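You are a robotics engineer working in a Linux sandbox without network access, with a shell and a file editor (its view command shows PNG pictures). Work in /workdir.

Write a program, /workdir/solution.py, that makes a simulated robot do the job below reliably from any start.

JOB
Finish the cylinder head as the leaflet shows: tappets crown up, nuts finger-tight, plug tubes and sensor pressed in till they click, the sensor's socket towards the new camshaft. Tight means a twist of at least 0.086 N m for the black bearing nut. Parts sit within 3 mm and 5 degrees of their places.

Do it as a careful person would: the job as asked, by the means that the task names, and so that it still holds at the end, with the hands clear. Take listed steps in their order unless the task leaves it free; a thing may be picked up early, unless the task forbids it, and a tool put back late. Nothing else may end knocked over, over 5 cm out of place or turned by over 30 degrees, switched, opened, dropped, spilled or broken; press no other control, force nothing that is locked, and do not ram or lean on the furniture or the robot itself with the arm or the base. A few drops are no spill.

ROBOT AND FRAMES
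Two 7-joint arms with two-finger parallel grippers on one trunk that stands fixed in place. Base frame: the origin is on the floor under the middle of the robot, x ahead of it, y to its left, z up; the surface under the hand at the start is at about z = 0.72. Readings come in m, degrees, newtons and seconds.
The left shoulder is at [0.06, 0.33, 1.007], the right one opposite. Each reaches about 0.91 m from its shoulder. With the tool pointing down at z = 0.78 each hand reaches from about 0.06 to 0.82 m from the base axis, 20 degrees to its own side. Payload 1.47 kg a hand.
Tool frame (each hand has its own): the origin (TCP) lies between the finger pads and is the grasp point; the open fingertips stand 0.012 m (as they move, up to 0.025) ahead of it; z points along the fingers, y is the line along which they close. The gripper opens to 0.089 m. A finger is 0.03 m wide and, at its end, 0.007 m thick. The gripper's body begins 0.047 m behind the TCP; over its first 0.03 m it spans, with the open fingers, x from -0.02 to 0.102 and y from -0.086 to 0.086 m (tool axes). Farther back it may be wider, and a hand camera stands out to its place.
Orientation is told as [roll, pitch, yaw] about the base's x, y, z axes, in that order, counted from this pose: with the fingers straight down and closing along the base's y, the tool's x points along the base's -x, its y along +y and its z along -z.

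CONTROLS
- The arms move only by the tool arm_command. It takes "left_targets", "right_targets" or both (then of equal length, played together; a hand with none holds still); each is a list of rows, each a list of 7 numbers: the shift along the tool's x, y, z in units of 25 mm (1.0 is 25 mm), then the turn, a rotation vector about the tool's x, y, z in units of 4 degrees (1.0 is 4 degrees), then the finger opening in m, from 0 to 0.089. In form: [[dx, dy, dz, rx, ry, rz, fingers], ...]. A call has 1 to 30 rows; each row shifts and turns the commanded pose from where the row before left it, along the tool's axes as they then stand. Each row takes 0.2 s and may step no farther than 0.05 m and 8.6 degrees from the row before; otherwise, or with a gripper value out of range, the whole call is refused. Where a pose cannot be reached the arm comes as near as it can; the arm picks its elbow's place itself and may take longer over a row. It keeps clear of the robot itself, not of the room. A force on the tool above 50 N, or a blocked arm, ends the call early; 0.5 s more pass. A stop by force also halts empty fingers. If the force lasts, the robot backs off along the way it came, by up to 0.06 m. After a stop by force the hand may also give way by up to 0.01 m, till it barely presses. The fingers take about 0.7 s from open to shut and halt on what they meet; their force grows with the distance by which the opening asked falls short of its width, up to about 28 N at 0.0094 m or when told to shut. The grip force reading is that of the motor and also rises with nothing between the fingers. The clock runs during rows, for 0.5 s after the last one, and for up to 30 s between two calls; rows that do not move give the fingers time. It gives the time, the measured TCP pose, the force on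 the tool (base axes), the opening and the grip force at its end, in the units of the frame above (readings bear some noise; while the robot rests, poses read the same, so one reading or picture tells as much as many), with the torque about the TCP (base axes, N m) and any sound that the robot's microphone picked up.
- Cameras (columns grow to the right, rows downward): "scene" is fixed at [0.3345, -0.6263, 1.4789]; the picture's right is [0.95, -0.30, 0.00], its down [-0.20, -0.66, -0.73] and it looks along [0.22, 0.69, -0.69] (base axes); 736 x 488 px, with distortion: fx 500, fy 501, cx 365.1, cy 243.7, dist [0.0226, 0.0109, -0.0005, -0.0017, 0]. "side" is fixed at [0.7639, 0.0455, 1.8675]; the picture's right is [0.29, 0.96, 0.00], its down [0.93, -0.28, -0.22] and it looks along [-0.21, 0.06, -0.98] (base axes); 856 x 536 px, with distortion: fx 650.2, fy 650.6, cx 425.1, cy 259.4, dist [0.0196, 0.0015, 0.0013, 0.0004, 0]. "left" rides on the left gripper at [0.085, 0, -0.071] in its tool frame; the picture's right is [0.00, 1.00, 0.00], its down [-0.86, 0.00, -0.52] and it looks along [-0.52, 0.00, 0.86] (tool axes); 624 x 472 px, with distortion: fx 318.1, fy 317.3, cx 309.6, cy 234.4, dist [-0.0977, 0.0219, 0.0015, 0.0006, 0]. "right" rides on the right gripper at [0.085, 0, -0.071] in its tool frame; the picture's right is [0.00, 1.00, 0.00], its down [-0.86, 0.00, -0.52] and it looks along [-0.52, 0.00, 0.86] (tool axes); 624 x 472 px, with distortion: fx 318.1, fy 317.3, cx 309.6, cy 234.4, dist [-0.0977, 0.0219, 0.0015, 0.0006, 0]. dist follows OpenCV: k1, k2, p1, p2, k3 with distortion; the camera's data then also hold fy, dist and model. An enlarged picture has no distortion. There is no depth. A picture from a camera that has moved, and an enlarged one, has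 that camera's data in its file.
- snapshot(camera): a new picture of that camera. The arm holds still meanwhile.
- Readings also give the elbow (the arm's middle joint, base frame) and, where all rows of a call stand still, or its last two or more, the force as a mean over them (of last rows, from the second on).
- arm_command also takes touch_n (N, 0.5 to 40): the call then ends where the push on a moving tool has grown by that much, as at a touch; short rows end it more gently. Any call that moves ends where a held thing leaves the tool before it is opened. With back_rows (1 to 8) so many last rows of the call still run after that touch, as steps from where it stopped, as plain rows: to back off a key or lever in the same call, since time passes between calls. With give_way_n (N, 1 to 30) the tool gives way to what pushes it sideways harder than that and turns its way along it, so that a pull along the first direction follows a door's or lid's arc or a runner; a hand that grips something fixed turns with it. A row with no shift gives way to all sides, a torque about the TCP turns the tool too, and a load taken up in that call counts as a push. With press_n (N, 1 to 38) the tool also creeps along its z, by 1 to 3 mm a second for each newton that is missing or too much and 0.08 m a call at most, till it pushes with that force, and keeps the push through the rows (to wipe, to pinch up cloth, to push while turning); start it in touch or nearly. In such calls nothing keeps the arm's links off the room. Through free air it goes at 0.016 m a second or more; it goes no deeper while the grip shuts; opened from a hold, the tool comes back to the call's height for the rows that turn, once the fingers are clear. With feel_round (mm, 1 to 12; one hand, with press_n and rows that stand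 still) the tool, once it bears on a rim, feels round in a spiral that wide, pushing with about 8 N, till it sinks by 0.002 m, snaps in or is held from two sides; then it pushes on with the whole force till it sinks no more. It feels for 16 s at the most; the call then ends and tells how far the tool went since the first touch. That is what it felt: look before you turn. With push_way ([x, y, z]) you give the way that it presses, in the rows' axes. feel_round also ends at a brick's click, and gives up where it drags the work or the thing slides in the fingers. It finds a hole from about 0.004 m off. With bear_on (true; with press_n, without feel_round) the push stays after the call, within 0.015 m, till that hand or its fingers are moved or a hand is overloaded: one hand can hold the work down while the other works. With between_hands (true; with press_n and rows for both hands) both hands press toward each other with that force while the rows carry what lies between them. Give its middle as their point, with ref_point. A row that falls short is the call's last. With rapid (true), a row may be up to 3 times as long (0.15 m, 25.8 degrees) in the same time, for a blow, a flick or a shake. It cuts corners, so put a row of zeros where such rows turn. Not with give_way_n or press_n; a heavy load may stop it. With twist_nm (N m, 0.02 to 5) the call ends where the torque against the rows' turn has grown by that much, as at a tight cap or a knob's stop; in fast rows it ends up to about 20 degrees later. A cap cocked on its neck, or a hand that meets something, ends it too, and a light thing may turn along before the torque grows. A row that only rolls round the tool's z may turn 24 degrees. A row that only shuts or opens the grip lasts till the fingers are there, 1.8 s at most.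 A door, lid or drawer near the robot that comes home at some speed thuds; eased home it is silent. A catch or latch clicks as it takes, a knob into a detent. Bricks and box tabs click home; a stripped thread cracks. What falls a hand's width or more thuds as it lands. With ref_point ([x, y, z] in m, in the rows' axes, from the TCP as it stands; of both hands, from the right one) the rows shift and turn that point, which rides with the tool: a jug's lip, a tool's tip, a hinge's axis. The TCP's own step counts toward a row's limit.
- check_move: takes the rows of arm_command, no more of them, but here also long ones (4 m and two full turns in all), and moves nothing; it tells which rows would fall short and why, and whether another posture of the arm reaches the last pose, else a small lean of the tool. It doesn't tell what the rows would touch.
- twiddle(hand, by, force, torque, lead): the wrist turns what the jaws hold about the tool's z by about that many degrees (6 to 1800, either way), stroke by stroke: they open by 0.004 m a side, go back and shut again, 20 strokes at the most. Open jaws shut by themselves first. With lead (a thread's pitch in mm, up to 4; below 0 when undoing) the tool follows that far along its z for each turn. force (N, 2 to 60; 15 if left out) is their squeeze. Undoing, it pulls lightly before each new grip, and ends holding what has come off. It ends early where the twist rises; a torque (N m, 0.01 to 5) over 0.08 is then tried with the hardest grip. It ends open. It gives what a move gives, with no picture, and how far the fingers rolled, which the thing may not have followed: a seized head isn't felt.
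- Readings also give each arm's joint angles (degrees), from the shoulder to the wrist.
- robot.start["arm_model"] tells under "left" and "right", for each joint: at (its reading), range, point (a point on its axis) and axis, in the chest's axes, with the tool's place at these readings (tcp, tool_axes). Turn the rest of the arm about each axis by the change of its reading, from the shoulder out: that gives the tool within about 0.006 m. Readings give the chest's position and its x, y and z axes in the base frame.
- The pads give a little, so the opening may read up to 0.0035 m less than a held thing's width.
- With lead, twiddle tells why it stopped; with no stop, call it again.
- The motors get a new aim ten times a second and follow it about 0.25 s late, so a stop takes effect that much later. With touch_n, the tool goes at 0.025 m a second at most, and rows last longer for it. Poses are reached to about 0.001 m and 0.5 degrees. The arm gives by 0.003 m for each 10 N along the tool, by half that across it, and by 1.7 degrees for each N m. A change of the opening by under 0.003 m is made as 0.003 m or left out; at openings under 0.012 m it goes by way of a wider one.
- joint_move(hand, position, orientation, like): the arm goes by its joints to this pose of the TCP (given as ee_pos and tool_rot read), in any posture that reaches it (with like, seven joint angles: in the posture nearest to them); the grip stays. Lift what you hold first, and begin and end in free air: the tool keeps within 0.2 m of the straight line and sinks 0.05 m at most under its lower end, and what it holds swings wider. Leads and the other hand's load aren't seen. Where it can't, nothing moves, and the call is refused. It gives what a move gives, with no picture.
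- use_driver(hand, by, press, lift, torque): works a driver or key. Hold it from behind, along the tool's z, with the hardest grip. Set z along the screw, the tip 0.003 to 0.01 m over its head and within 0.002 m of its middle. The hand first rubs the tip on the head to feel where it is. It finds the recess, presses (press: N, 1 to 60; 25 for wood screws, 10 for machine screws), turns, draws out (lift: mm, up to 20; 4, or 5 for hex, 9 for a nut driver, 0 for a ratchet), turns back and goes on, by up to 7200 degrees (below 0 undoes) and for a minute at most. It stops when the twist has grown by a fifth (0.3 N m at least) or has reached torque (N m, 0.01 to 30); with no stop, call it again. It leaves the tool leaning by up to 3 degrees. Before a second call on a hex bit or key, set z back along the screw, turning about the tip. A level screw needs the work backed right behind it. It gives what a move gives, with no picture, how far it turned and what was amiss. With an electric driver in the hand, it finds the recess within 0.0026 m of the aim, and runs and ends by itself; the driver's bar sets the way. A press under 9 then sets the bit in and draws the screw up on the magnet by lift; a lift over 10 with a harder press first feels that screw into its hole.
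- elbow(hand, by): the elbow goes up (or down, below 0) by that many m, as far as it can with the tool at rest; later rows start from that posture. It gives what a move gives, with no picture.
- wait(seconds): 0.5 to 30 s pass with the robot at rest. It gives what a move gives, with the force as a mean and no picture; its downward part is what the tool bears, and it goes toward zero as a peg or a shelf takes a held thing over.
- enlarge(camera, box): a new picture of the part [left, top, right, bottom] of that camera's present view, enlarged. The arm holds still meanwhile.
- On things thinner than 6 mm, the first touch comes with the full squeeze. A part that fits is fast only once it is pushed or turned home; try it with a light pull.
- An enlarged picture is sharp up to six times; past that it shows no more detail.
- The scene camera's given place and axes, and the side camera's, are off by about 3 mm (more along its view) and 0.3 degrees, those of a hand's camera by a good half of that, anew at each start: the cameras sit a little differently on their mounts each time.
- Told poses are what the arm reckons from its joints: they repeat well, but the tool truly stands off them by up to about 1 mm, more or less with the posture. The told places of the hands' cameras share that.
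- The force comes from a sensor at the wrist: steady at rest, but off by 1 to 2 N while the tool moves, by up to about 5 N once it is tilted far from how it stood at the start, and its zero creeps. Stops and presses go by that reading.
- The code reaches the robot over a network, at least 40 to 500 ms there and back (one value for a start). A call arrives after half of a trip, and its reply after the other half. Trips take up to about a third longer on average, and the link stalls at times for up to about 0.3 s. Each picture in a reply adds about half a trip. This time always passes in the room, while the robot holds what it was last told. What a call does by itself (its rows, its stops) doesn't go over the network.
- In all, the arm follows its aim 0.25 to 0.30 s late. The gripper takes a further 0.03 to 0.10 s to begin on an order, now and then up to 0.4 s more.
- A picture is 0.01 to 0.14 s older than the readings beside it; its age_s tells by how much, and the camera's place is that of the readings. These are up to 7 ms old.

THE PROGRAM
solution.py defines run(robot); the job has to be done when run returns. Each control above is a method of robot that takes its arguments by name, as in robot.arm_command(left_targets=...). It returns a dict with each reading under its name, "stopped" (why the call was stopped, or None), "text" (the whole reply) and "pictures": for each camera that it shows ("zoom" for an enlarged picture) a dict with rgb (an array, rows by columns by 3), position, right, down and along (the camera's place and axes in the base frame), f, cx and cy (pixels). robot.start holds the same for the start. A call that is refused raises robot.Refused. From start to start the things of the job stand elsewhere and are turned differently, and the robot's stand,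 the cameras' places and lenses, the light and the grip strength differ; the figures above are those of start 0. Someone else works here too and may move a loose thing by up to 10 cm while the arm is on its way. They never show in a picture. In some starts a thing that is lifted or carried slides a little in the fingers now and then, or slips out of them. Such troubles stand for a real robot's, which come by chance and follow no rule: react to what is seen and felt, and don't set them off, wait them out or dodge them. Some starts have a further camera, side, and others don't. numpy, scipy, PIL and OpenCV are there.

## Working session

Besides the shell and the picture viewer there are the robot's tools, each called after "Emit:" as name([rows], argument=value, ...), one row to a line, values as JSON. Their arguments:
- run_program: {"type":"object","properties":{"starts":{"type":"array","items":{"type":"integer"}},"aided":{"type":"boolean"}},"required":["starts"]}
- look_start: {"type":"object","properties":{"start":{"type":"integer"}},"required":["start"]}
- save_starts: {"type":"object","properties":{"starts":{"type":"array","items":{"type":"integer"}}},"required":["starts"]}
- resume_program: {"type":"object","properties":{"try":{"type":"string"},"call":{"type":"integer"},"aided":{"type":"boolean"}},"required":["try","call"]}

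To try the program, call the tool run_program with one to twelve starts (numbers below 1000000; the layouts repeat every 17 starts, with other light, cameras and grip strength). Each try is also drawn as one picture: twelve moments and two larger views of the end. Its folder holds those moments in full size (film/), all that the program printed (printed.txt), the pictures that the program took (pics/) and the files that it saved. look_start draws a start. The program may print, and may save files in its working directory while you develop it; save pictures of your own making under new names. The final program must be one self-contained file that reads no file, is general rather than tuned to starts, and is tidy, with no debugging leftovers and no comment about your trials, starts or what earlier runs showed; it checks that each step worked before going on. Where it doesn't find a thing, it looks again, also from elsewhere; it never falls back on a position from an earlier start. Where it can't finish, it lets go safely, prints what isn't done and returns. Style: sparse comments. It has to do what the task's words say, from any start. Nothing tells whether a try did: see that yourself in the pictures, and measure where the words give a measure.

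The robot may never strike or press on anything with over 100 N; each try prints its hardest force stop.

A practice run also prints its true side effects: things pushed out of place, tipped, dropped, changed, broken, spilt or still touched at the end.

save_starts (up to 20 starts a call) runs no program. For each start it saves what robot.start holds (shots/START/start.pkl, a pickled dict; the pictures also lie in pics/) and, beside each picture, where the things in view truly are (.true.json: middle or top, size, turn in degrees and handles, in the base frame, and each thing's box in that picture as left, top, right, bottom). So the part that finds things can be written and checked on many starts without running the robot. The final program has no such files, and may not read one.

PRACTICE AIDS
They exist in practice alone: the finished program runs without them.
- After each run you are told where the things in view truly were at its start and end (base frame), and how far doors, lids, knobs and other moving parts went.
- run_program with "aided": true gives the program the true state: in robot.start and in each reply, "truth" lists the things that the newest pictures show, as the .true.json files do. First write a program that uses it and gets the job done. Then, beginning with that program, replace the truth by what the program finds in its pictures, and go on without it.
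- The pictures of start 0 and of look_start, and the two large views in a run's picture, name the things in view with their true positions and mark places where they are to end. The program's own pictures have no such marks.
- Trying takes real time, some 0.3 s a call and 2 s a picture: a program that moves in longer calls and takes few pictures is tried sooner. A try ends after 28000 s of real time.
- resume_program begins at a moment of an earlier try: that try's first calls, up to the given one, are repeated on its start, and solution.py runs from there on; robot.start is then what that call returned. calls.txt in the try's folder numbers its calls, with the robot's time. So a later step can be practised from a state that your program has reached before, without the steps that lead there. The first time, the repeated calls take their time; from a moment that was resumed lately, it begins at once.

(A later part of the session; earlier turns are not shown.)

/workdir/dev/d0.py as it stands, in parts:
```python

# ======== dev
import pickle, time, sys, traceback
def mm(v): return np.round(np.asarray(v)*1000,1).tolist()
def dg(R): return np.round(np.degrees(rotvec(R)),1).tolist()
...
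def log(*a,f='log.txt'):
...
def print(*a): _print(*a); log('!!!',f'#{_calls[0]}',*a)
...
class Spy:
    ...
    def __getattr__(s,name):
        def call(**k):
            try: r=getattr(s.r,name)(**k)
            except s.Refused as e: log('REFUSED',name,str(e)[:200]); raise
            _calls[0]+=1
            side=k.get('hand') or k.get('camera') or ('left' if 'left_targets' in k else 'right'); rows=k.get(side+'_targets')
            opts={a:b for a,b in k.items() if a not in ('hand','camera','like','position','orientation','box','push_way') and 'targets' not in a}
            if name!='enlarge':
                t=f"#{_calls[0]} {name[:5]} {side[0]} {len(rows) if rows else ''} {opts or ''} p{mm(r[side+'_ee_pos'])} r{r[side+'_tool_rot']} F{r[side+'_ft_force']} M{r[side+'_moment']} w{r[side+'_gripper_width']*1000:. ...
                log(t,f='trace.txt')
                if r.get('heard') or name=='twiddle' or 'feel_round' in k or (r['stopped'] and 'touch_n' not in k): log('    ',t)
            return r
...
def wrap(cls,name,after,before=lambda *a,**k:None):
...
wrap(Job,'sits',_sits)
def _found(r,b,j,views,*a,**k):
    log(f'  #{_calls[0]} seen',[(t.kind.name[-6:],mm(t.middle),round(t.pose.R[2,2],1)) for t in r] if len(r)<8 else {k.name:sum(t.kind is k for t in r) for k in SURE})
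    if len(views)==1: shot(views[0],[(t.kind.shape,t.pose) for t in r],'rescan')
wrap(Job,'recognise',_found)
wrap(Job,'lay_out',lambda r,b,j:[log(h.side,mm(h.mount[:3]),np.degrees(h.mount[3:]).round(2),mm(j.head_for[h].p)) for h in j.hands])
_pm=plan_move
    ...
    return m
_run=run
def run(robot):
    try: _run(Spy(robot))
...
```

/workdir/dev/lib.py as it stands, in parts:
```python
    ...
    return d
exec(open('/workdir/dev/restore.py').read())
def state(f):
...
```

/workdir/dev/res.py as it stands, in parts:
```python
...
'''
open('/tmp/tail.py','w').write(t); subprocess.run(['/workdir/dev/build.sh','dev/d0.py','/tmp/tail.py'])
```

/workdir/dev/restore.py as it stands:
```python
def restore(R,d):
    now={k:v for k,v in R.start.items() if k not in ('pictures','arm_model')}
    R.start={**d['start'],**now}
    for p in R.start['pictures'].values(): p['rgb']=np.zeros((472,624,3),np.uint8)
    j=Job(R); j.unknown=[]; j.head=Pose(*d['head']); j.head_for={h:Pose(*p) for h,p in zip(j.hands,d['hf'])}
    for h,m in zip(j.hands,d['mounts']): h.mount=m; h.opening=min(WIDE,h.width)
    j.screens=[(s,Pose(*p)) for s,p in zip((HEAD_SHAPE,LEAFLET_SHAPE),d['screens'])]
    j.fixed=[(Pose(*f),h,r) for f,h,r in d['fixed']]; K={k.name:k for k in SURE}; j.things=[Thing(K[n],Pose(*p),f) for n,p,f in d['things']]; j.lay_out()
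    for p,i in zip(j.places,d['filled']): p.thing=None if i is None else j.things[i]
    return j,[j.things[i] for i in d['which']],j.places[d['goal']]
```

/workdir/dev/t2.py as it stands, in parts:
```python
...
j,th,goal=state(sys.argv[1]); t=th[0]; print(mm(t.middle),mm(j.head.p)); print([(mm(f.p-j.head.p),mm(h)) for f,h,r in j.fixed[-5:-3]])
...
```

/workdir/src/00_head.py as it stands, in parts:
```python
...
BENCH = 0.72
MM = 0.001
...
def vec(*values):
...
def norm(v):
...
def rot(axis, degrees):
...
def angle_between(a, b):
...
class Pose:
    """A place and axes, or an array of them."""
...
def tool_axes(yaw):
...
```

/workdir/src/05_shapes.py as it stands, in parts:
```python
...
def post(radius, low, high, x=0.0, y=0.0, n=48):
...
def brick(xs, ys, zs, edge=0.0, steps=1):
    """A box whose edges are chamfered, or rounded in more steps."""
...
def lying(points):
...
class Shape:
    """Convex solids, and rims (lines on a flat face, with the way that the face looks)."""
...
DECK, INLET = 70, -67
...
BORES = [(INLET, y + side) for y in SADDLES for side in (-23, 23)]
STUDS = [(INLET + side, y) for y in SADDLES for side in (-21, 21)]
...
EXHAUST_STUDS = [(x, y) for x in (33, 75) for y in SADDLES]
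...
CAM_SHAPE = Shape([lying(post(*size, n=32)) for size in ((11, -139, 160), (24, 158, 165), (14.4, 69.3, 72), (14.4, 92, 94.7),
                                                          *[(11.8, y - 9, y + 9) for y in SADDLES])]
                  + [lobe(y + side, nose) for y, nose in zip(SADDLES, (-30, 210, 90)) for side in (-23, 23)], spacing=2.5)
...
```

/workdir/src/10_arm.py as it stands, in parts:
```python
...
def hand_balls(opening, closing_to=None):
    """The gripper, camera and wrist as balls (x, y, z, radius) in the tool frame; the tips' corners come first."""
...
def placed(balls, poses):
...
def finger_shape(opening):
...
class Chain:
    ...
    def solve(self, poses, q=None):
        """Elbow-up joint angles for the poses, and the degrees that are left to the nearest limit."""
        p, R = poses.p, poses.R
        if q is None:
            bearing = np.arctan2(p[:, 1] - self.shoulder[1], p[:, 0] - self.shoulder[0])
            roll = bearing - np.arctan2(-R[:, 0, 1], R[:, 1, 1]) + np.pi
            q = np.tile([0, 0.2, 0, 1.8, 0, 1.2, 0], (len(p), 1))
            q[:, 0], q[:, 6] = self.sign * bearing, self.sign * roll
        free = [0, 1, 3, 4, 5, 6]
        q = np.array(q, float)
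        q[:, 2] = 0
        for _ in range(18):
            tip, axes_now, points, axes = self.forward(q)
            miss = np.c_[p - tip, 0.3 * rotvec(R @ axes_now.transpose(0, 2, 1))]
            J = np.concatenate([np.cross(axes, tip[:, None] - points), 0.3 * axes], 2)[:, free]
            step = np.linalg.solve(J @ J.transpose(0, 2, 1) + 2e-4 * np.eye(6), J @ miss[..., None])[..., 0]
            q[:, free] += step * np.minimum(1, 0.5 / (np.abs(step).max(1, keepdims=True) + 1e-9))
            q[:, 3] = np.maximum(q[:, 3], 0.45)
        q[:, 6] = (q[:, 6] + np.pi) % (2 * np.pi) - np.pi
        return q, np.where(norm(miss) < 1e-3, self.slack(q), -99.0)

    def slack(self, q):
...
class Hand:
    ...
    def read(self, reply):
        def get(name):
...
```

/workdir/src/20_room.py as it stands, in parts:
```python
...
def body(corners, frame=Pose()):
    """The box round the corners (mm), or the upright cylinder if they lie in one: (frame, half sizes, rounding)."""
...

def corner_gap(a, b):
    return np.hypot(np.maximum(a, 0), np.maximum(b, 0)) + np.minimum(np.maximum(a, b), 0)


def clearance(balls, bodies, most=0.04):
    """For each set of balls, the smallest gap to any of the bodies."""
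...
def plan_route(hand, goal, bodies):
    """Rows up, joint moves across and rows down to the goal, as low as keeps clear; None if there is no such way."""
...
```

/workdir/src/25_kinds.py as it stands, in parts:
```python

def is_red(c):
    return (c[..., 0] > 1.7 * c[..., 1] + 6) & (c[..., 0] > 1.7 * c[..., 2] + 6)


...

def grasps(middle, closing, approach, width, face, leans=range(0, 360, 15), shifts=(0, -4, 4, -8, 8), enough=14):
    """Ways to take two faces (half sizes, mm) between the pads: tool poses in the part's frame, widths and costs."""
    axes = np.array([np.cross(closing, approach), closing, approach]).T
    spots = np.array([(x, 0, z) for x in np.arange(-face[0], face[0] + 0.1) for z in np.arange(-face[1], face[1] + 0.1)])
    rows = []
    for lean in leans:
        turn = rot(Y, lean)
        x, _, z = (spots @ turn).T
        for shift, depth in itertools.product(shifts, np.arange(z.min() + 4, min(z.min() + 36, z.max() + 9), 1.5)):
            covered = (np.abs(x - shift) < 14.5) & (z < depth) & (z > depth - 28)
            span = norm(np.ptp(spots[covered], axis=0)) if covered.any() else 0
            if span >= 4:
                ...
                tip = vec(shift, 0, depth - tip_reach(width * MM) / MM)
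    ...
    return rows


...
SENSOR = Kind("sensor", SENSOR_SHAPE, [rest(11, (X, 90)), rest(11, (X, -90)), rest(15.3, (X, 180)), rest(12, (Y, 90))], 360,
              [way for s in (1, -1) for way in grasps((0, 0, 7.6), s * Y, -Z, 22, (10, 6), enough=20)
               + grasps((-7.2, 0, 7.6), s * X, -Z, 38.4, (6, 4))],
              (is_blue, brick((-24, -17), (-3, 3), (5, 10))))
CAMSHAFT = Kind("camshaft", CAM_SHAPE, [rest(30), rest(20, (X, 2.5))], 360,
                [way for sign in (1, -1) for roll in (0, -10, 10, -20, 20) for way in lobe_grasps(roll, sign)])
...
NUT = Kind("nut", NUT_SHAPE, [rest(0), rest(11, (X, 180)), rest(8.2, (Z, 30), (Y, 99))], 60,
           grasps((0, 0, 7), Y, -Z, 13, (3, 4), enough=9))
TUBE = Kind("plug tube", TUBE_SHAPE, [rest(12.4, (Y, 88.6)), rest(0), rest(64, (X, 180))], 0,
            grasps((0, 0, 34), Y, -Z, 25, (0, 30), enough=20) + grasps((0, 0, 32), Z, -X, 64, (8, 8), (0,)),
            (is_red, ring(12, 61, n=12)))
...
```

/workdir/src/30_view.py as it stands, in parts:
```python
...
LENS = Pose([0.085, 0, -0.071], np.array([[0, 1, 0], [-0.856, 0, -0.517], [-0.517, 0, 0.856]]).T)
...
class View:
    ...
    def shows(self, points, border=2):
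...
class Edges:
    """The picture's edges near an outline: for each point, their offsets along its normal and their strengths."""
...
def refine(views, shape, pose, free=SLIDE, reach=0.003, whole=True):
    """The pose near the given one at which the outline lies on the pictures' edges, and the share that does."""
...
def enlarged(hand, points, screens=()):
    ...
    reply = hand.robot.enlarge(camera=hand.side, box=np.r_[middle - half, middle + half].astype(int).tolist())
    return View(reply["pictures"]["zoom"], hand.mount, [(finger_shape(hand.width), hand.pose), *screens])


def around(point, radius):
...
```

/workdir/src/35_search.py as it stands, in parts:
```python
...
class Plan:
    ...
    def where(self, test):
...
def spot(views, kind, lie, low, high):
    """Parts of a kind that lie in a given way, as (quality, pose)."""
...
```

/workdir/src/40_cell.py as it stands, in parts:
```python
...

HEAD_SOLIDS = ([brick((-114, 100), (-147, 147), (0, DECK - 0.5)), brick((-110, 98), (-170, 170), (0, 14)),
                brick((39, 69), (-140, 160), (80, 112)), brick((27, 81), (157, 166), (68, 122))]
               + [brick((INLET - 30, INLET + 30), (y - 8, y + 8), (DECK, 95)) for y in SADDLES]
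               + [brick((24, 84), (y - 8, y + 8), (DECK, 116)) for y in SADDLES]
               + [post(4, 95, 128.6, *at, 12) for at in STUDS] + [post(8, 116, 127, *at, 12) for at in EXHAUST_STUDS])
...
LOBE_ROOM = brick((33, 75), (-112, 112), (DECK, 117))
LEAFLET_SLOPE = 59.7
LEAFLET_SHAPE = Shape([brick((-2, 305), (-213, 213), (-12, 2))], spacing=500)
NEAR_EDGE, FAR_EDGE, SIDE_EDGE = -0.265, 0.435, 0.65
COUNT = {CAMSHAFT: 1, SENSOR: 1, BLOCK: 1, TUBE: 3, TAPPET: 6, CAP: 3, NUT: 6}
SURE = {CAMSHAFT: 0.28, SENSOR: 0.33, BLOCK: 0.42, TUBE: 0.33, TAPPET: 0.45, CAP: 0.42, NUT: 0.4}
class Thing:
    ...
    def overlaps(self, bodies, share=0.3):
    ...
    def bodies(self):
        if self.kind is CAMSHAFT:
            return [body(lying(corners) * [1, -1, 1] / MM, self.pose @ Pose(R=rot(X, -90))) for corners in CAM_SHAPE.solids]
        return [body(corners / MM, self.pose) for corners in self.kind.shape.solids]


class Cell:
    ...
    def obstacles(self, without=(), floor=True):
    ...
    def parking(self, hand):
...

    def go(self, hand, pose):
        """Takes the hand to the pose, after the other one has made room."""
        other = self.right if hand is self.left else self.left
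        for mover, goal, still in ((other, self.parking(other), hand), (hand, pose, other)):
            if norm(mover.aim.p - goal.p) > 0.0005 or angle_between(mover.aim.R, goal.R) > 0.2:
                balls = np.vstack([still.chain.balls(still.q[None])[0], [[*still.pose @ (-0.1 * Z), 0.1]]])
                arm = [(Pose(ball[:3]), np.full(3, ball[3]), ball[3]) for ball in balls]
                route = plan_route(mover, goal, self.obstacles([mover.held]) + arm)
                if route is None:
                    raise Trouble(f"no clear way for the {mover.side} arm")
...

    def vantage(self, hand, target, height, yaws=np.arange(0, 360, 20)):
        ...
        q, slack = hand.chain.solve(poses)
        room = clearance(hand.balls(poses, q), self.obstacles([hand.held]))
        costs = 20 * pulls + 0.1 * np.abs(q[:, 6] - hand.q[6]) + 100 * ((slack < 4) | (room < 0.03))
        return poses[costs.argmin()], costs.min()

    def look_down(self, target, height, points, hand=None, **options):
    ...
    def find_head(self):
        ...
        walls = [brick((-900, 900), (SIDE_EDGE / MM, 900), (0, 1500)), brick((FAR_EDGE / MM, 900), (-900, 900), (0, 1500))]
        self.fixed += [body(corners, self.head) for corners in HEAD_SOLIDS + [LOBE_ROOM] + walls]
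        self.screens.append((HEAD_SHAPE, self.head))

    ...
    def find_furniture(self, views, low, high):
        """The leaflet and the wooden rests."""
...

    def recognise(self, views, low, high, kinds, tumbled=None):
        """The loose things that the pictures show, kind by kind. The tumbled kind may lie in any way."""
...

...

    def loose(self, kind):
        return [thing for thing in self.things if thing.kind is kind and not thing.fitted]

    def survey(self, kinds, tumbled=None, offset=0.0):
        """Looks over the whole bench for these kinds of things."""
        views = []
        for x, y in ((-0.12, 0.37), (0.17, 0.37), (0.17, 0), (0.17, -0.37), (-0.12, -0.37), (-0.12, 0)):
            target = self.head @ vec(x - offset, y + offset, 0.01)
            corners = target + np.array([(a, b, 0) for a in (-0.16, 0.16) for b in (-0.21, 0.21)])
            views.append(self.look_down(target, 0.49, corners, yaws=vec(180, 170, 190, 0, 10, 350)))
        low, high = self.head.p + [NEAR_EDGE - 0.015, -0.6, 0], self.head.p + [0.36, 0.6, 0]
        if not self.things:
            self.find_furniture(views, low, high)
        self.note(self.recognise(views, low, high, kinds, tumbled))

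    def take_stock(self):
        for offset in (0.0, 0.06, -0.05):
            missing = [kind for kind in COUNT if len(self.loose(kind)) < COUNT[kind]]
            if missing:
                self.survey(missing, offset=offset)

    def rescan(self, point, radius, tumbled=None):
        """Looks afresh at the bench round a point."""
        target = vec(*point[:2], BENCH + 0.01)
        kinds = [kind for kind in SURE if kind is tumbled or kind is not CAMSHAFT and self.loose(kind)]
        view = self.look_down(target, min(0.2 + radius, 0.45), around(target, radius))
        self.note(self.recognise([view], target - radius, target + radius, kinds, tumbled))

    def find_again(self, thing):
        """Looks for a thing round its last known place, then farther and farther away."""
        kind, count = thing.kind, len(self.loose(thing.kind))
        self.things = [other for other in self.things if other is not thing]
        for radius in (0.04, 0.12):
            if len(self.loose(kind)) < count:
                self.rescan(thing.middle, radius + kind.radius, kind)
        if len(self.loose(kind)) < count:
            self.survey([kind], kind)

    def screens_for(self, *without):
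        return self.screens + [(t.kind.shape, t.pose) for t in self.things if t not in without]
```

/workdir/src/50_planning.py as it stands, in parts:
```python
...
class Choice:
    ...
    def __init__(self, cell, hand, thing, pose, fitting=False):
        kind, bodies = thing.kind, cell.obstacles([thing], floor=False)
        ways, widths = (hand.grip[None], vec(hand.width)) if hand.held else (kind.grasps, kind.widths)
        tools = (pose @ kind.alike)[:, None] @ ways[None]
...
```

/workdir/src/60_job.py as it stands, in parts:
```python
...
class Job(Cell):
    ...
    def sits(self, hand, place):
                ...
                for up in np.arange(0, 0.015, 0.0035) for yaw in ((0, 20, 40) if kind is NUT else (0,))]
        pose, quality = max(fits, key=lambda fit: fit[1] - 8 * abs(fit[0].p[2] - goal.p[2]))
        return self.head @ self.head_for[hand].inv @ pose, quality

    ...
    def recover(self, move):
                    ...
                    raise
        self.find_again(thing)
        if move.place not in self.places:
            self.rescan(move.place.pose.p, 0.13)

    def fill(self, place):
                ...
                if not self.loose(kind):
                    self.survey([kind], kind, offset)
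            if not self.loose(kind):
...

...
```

```bash
cd /workdir; python3 - <<'E'
s=open('src/30_view.py').read()
s=s.replace("""    return View(reply["pictures"]["zoom"], hand.mount, [(finger_shape(hand.width), hand.pose), *screens])""","""    hand.read(reply)
    picture = dict(reply["pictures"]["zoom"], position=hand.pose @ LENS.p)
    return View(picture, hand.mount, [(finger_shape(hand.width), hand.pose), *screens])""")
open('src/30_view.py','w').write(s)

s=open('src/10_arm.py').read()
s=s.replace("        return q, np.where(norm(miss) < 1e-3, self.slack(q), -99.0)","""        off_base = (norm((points[:, 5] - self.shoulder)[:, :2]) - 0.15) / 0.003
        return q, np.where(norm(miss) < 1e-3, np.minimum(self.slack(q), off_base), -99.0)""")
open('src/10_arm.py','w').write(s)

s=open('src/25_kinds.py').read()
s=s.replace("def grasps(middle, closing, approach, width, face, leans=range(0, 360, 15), shifts","def grasps(middle, closing, approach, width, face, leans=LEANS, shifts")
s=s.replace("def is_red(c):","LEANS = sorted({*range(0, 360, 15), *[a + b for a in range(0, 360, 90) for b in (-7, 7)]})\n\n\ndef is_red(c):")
open('src/25_kinds.py','w').write(s)

s=open('src/20_room.py').read()
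s=s.replace('''def corner_gap(''','''def roller(corners, frame):
    """The same for a box or cylinder that lies along y."""
    return body(lying(corners) * [1, -1, 1], frame @ Pose(R=rot(X, -90)))


def corner_gap(''')
open('src/20_room.py','w').write(s)

s=open('src/40_cell.py').read()
a=s.index('HEAD_SOLIDS ='); b=s.index('LEAFLET_SLOPE')
s=s[:a]+'''HEAD_SOLIDS = ([brick((-114, 100), (-147, 147), (0, DECK - 0.5)), brick((-110, 98), (-170, 170), (0, 14))]
               + [brick(INLET + vec(*xs), (y - 8, y + 8), (DECK, top))
                  for y in SADDLES for xs, top in (((-30, -12), 95), ((-12, 12), 83), ((12, 30), 95))]
               + [brick((24, 84), (y - 8, y + 8), (DECK, 116)) for y in SADDLES]
               + [post(4, 95, 128.6, *at, 12) for at in STUDS] + [post(8, 116, 127, *at, 12) for at in EXHAUST_STUDS])
EXHAUST_CAM = [lying(post(*size, 54, 95, 16)) for size in ((12, -140, 160), (27, 157, 166), *[(20, y - 6, y + 6) for _, y in BORES])]
HEAD_SHAPE = Shape(HEAD_SOLIDS + EXHAUST_CAM, spacing=100)
'''+s[b:]
s=s.replace("for corners in HEAD_SOLIDS + [LOBE_ROOM] + walls]","for corners in HEAD_SOLIDS + walls]\n        self.fixed += [roller(corners, self.head) for corners in EXHAUST_CAM]")
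s=s.replace("""        if self.kind is CAMSHAFT:
            return [body(lying(corners) * [1, -1, 1] / MM, self.pose @ Pose(R=rot(X, -90))) for corners in CAM_SHAPE.solids]
        return [body(corners / MM, self.pose) for corners in self.kind.shape.solids]""","""        return [(roller if self.kind is CAMSHAFT else body)(corners / MM, self.pose) for corners in self.kind.shape.solids]""")
s=s.replace('''    def go(self, hand, pose):
        """Takes the hand to the pose, after the other one has made room."""
        other = self.right if hand is self.left else self.left
        for mover, goal, still in ((other, self.parking(other), hand), (hand, pose, other)):
            if norm(mover.aim.p - goal.p) > 0.0005 or angle_between(mover.aim.R, goal.R) > 0.2:
                balls = np.vstack([still.chain.balls(still.q[None])[0], [[*still.pose @ (-0.1 * Z), 0.1]]])
                arm = [(Pose(ball[:3]), np.full(3, ball[3]), ball[3]) for ball in balls]
                route = plan_route(mover, goal, self.obstacles([mover.held]) + arm)
''','''    def other(self, hand):
        return self.right if hand is self.left else self.left

    def parked_arm(self, hand):
        pose = self.parking(hand)
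        return hand.bodies(pose, hand.chain.solve(pose[None])[0][0])

    def go(self, hand, pose):
        """Takes the hand to the pose, after the other one has made room."""
        other = self.other(hand)
        for mover, goal, still in ((other, self.parking(other), hand), (hand, pose, other)):
            if norm(mover.aim.p - goal.p) > 0.0005 or angle_between(mover.aim.R, goal.R) > 0.2:
                route = plan_route(mover, goal, self.obstacles([mover.held]) + still.bodies(still.pose, still.q))
''')
s=s.replace("self.obstacles([hand.held]))\n        costs = 20","self.obstacles([hand.held]) + self.parked_arm(self.other(hand)))\n        costs = 20")
a=s.index('    def recognise('); b=s.index('    def screens_for(')
s=s[:a]+'''    def loose(self, kind):
        return [thing for thing in self.things if thing.kind is kind and not thing.fitted]

    def missing(self, kind):
        return COUNT[kind] - sum(thing.kind is kind for thing in self.things)

    def confirm(self, views):
        """Forgets the loose things that the pictures should show and do not."""
        for thing in [thing for thing in self.things if not thing.fitted and thing.pose.p[2] < BENCH + 0.068]:
            corners = around(thing.middle, 0.6 * thing.kind.radius)
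            clear = [view for view in views if view.shows(corners).all()
                     and Edges(view, thing.kind.shape, thing.pose, MM).share > 0.7]
            if clear and max(refine([view], thing.kind.shape, thing.pose)[1] for view in clear) < 0.55 * SURE[thing.kind]:
                self.things.remove(thing)

    def recognise(self, views, low, high, tumbled=None):
        """Looks for the missing things in the pictures, kind by kind. The tumbled kind may lie in any way."""
        self.confirm(views)
        for view in views:
            view.screens += [(thing.kind.shape, thing.pose) for thing in self.things]
        for kind in filter(self.missing, COUNT):
            lies = kind.rests[:None if kind is tumbled else 1 + (kind in (SENSOR, CAMSHAFT, TUBE))]
            fits = [(quality, Thing(kind, pose)) for lie in lies for quality, pose in spot(views, kind, lie, low, high)]
            larger = [b for other in self.things for b in other.bodies()] + self.fixed * (kind is NUT)
            fits = [(quality - 0.17 * thing.overlaps(larger, 1.1), thing) for quality, thing in fits]
            for _, thing in sorted((fit for fit in fits if fit[0] > SURE[kind]), key=lambda fit: -fit[0]):
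                at = self.head.inv @ thing.middle
                taken = [b for other in self.things for b in other.bodies()] + self.fixed * (kind is not CAMSHAFT)
                if self.missing(kind) and at[0] > NEAR_EDGE - 0.005 and abs(at[1]) < SIDE_EDGE and not thing.overlaps(taken):
                    self.things.append(thing)
                    for view in views:
                        view.screens.append((kind.shape, thing.pose))

    def survey(self, tumbled=None, offset=0.0):
        """Looks over the whole bench."""
        views = []
        for x, y in ((-0.12, 0.37), (0.17, 0.37), (0.17, 0), (0.17, -0.37), (-0.12, -0.37), (-0.12, 0)):
            target = self.head @ vec(x - offset, y + offset, 0.01)
            corners = target + np.array([(a, b, 0) for a in (-0.16, 0.16) for b in (-0.21, 0.21)])
            views.append(self.look_down(target, 0.49, corners, yaws=vec(180, 170, 190, 0, 10, 350)))
        low, high = self.head.p + [NEAR_EDGE - 0.015, -0.6, 0], self.head.p + [0.36, 0.6, 0]
        if not self.things:
            self.find_furniture(views, low, high)
        self.recognise(views, low, high, tumbled)

    def take_stock(self):
        for offset in (0.0, 0.06, -0.05):
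            if any(map(self.missing, COUNT)):
                self.survey(offset=offset)

    def rescan(self, point, radius, tumbled=None):
        """Looks afresh at the bench round a point."""
        target = vec(*point[:2], BENCH + 0.01)
        view = self.look_down(target, min(0.2 + radius, 0.45), around(target, radius))
        self.recognise([view], target - radius, target + radius, tumbled)

    def find_again(self, thing):
        """Looks for a thing round its last known place, then farther and farther away."""
        self.things = [other for other in self.things if other is not thing]
        for radius in (0.04, 0.12):
            if self.missing(thing.kind):
                self.rescan(thing.middle, radius + thing.kind.radius, thing.kind)
        if self.missing(thing.kind):
            self.survey(thing.kind)

'''+s[b:]
open('src/40_cell.py','w').write(s)

s=open('src/10_arm.py').read()
s+='''
    def bodies(self, pose, q):
        """This arm and its foot, as the other arm has to keep clear of them."""
        balls = np.vstack([self.chain.balls(q[None])[0], [[*pose @ (-0.1 * Z), 0.1]]])
        foot = body(post(110, -300, 90), Pose(self.chain.shoulder))
        return [(Pose(ball[:3]), np.full(3, ball[3]), ball[3]) for ball in balls] + [foot]
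'''
open('src/10_arm.py','w').write(s)

s=open('src/50_planning.py').read()
s=s.replace("cell.obstacles([thing], floor=False)\n        ways","cell.obstacles([thing], floor=False) + cell.parked_arm(cell.other(hand))\n        ways")
open('src/50_planning.py','w').write(s)

s=open('src/60_job.py').read()
s=s.replace("self.survey([kind], kind, offset)","self.survey(kind, offset)")
s=s.replace("""        pose, quality = max(fits, key=lambda fit: fit[1] - 8 * abs(fit[0].p[2] - goal.p[2]))
""","""        pose, quality = max(fits, key=lambda fit: fit[1] - 15 * abs(fit[0].p[2] - goal.p[2])
                            - 0.02 * np.degrees(np.arccos(min(1, fit[0].R[2, 2]))))
""")
s=s.replace("""        self.find_again(thing)
        if move.place not in""","""        if thing.kind is not SENSOR or thing.pose.R[2, 2] < 0.9 or self.doubt > 2:
            self.find_again(thing)
        if move.place not in""")
open('src/60_job.py','w').write(s)

s=open('dev/d0.py').read()
s=s.replace("""def _found(r,b,j,views,*a,**k):
""","""def _found(r,b,j,views,*a,**k):
    r=[t for t in j.things if t not in b]; gone=[(t.kind.name,mm(t.middle)) for t in b if t not in j.things]
    if gone: log('  gone',gone)
    for v in views: v.screens=v.screens[:3]
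""").replace("wrap(Job,'recognise',_found)","wrap(Job,'recognise',_found,lambda j,*a,**k:list(j.things))").replace("round(t.pose.R[2,2],1)","float(round(t.pose.R[2,2],1))")
s=s.replace("            if name!='enlarge':","            if name=='enlarge': log(f\"#{_calls[0]} zoom {side[0]} p{mm(r[side+'_ee_pos'])} r{r[side+'_tool_rot']} w{r[side+'_gripper_width']*1000:.1f}\",f='trace.txt')\n            else:")
s=s.replace("_run=run\n","""_fill=Job.fill
def fill(j,place):
    try: _fill(j,place)
    except Trouble as e:
        log('!!! SKIP',e)
        if any(h.held for h in j.hands): raise
if GO_ON: Job.fill=fill
_run=run
""").replace("# ======== dev\n","# ======== dev\nGO_ON=True\n")
open('dev/d0.py','w').write(s)
s=open('dev/restore.py').read()
s=s.replace("    for p,i in","""    import __main__
    if globals().get('REFIX'):
        j.fixed=[j.fixed[0]]+[body(c,j.head) for c in HEAD_SOLIDS]+[roller(c,j.head) for c in EXHAUST_CAM]+j.fixed[REFIX:]
    for p,i in""").replace("    import __main__\n","")
open('dev/restore.py','w').write(s)
E
cd dev; sed -i '2i import lib; lib.REFIX=-7' t2.py; python3 t2.py ../runs/020_start34/state0185.pkl | head -9; sed -i 2d t2.py
```

```text
[745.5, 244.9, 732.0] [615.0, 148.0, 720.0]
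[([252.7, -155.2, 128.3], [153.5, 213.0, 7.0]), ([256.9, -155.0, 7.5], [85.0, 213.0, 7.5])]
left 0.0 288 0 slack 32.0 31.0 with room None
left 7.0 624 13 slack 42.0 45.0 with room -99.0
left 15.0 600 40 slack 40.0 45.0 with room -99.0
left 30.0 600 46 slack 43.0 45.0 with room -99.0
left 45.0 456 32 slack 44.0 47.0 with room -99.0
left 60.0 384 35 slack 42.0 46.0 with room -99.0
right 0.0 288 0 slack -99.0 -99.0 with room None
```

```bash
cd /workdir/dev; cat > t3.py <<'E'
import lib; lib.REFIX=-7
from lib import *
j,th,goal=state(sys.argv[1]); t=th[0]; h=j.left; B=j.obstacles([t],floor=False); balls=hand_balls(.032,.028)
for yaw in range(0,360,15):
    T=Pose(t.pose.p+[0,0,.042],tool_axes(yaw)); S=placed(balls,T[None])[0]
    g=np.array([clearance(S[:,None],[b]) for b in B]); bi,si=np.unravel_index(g.argmin(),g.shape)
    q,sl=h.chain.solve(T[None]); print(yaw,mm(g.min()),mm(B[bi][0].p-j.head.p),mm(balls[si]),sl.round(),np.degrees(q[0,3]).round())
for d in (0,.01,.02,.03,.04,.05): print(h.chain.solve(Pose(t.pose.p+[d,0,.042],tool_axes(180))[None])[1].round(),end=' ')
E
python3 t3.py ../runs/020_start34/state0185.pkl; rm -f /tmp/m.png; python3 - <<'E'
import cv2,numpy as np,glob
a=cv2.imread('/workdir/shots/0/pics/'+[f for f in __import__('os').listdir('/workdir/shots/0/pics') if f.endswith('scene.png')][0])
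fs=sorted(glob.glob('/workdir/runs/020_start34/film/*')); print([f.split('/')[-1] for f in fs])
E
```

```text
0 -19.1 [54.0, 82.0, 93.0] [91.0, 0.0, -78.0, 27.0] [-4.] 60.0
15 -22.9 [54.0, 82.0, 93.0] [91.0, 0.0, -78.0, 27.0] [11.] 60.0
30 -21.6 [54.0, 59.0, 95.0] [91.0, 0.0, -78.0, 27.0] [26.] 60.0
45 -18.4 [54.0, 23.0, 95.0] [91.0, 0.0, -78.0, 27.0] [28.] 60.0
60 -16.1 [54.0, -0.0, 93.0] [91.0, 0.0, -78.0, 27.0] [28.] 60.0
75 -10.9 [54.1, 105.0, 95.0] [0.0, 56.0, -47.5, 14.0] [28.] 60.0
90 -11.6 [54.1, 105.0, 95.0] [0.0, 56.0, -47.5, 14.0] [28.] 60.0
105 -21.6 [54.0, 82.0, 93.0] [0.0, 56.0, -47.5, 14.0] [28.] 60.0
120 -8.9 [54.0, 82.0, 93.0] [0.0, 56.0, -47.5, 14.0] [28.] 60.0
135 -5.8 [-7.0, 0.0, 34.8] [0.0, 41.0, -35.5, 14.0] [28.] 60.0
150 -7.0 [252.7, -155.2, 128.3] [91.0, 0.0, -78.0, 27.0] [28.] 60.0
165 -6.9 [252.7, -155.2, 128.3] [91.0, 0.0, -78.0, 27.0] [28.] 60.0
180 -6.7 [75.0, 82.0, 121.5] [-42.0, 0.0, -100.0, 26.0] [28.] 60.0
195 -9.2 [75.0, 82.0, 121.5] [-42.0, 0.0, -100.0, 26.0] [28.] 60.0
210 -6.7 [75.0, 82.0, 121.5] [-42.0, 0.0, -100.0, 26.0] [28.] 60.0
225 -5.8 [-7.0, 0.0, 34.8] [0.0, -41.0, -35.5, 14.0] [28.] 60.0
240 -6.0 [-7.0, 0.0, 34.8] [0.0, -26.0, -23.5, 14.0] [28.] 60.0
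255 -10.9 [54.1, 105.0, 95.0] [0.0, -56.0, -47.5, 14.0] [28.] 60.0
270 -11.6 [54.1, 105.0, 95.0] [0.0, -56.0, -47.5, 14.0] [28.] 60.0
285 -21.6 [54.0, 82.0, 93.0] [0.0, -56.0, -47.5, 14.0] [28.] 60.0
300 -11.0 [54.1, 161.5, 95.0] [91.0, 0.0, -78.0, 27.0] [28.] 60.0
315 -26.2 [54.1, 161.5, 95.0] [91.0, 0.0, -78.0, 27.0] [27.] 60.0
330 -13.9 [54.0, 10.0, 95.0] [91.0, 0.0, -78.0, 27.0] [12.] 60.0
345 -15.0 [54.1, 105.0, 95.0] [91.0, 0.0, -78.0, 27.0] [-3.] 60.0
[28.] [22.] [15.] [4.] [-99.] [-99.] ['00_0s.png', '01_21s.png', '02_40s.png', '03_63s.png', '04_80s.png', '05_126s.png', '06_150s.png', '07_186s.png', '08_228s.png', '09_282s.png', '10_335s.png', '11_394s.png']
```

```bash
cd /workdir; wc -l src/* dev/*; cat dev/build.sh
```

```text
    93 src/00_head.py
   104 src/05_shapes.py
   207 src/10_arm.py
    72 src/20_room.py
    90 src/25_kinds.py
   134 src/30_view.py
    97 src/35_search.py
   238 src/40_cell.py
   114 src/50_planning.py
   263 src/60_job.py
    33 dev/base0.py
     2 dev/build.sh
     1 dev/cal006.npy
     2 dev/cal008.npy
    33 dev/cal1.py
    23 dev/cal2.py
    85 dev/d0.py
    20 dev/d1.py
    13 dev/e1.py
    10 dev/g1.py
     5 dev/g2.py
    27 dev/g3.py
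    17 dev/g4.py
     3 dev/g5.py
    38 dev/kin0.py
    43 dev/lib.py
    10 dev/m.py
    16 dev/o1.py
     6 dev/p1.py
    18 dev/res.py
    12 dev/restore.py
    48 dev/t.py
    17 dev/t1.py
    11 dev/t2.py
     8 dev/t3.py
    20 dev/v1.py
    29 dev/v2.py
    18 dev/v3.py
    10 dev/v4.py
    14 dev/v5.py
    20 dev/v6.py
    13 dev/v7.py
    26 dev/x1.py
    10 dev/x2.py
     1 dev/x3.py
    21 dev/x4.py
  2095 total
#!/bin/bash
cd /workdir; cat src/*.py "$@" > solution.py
```

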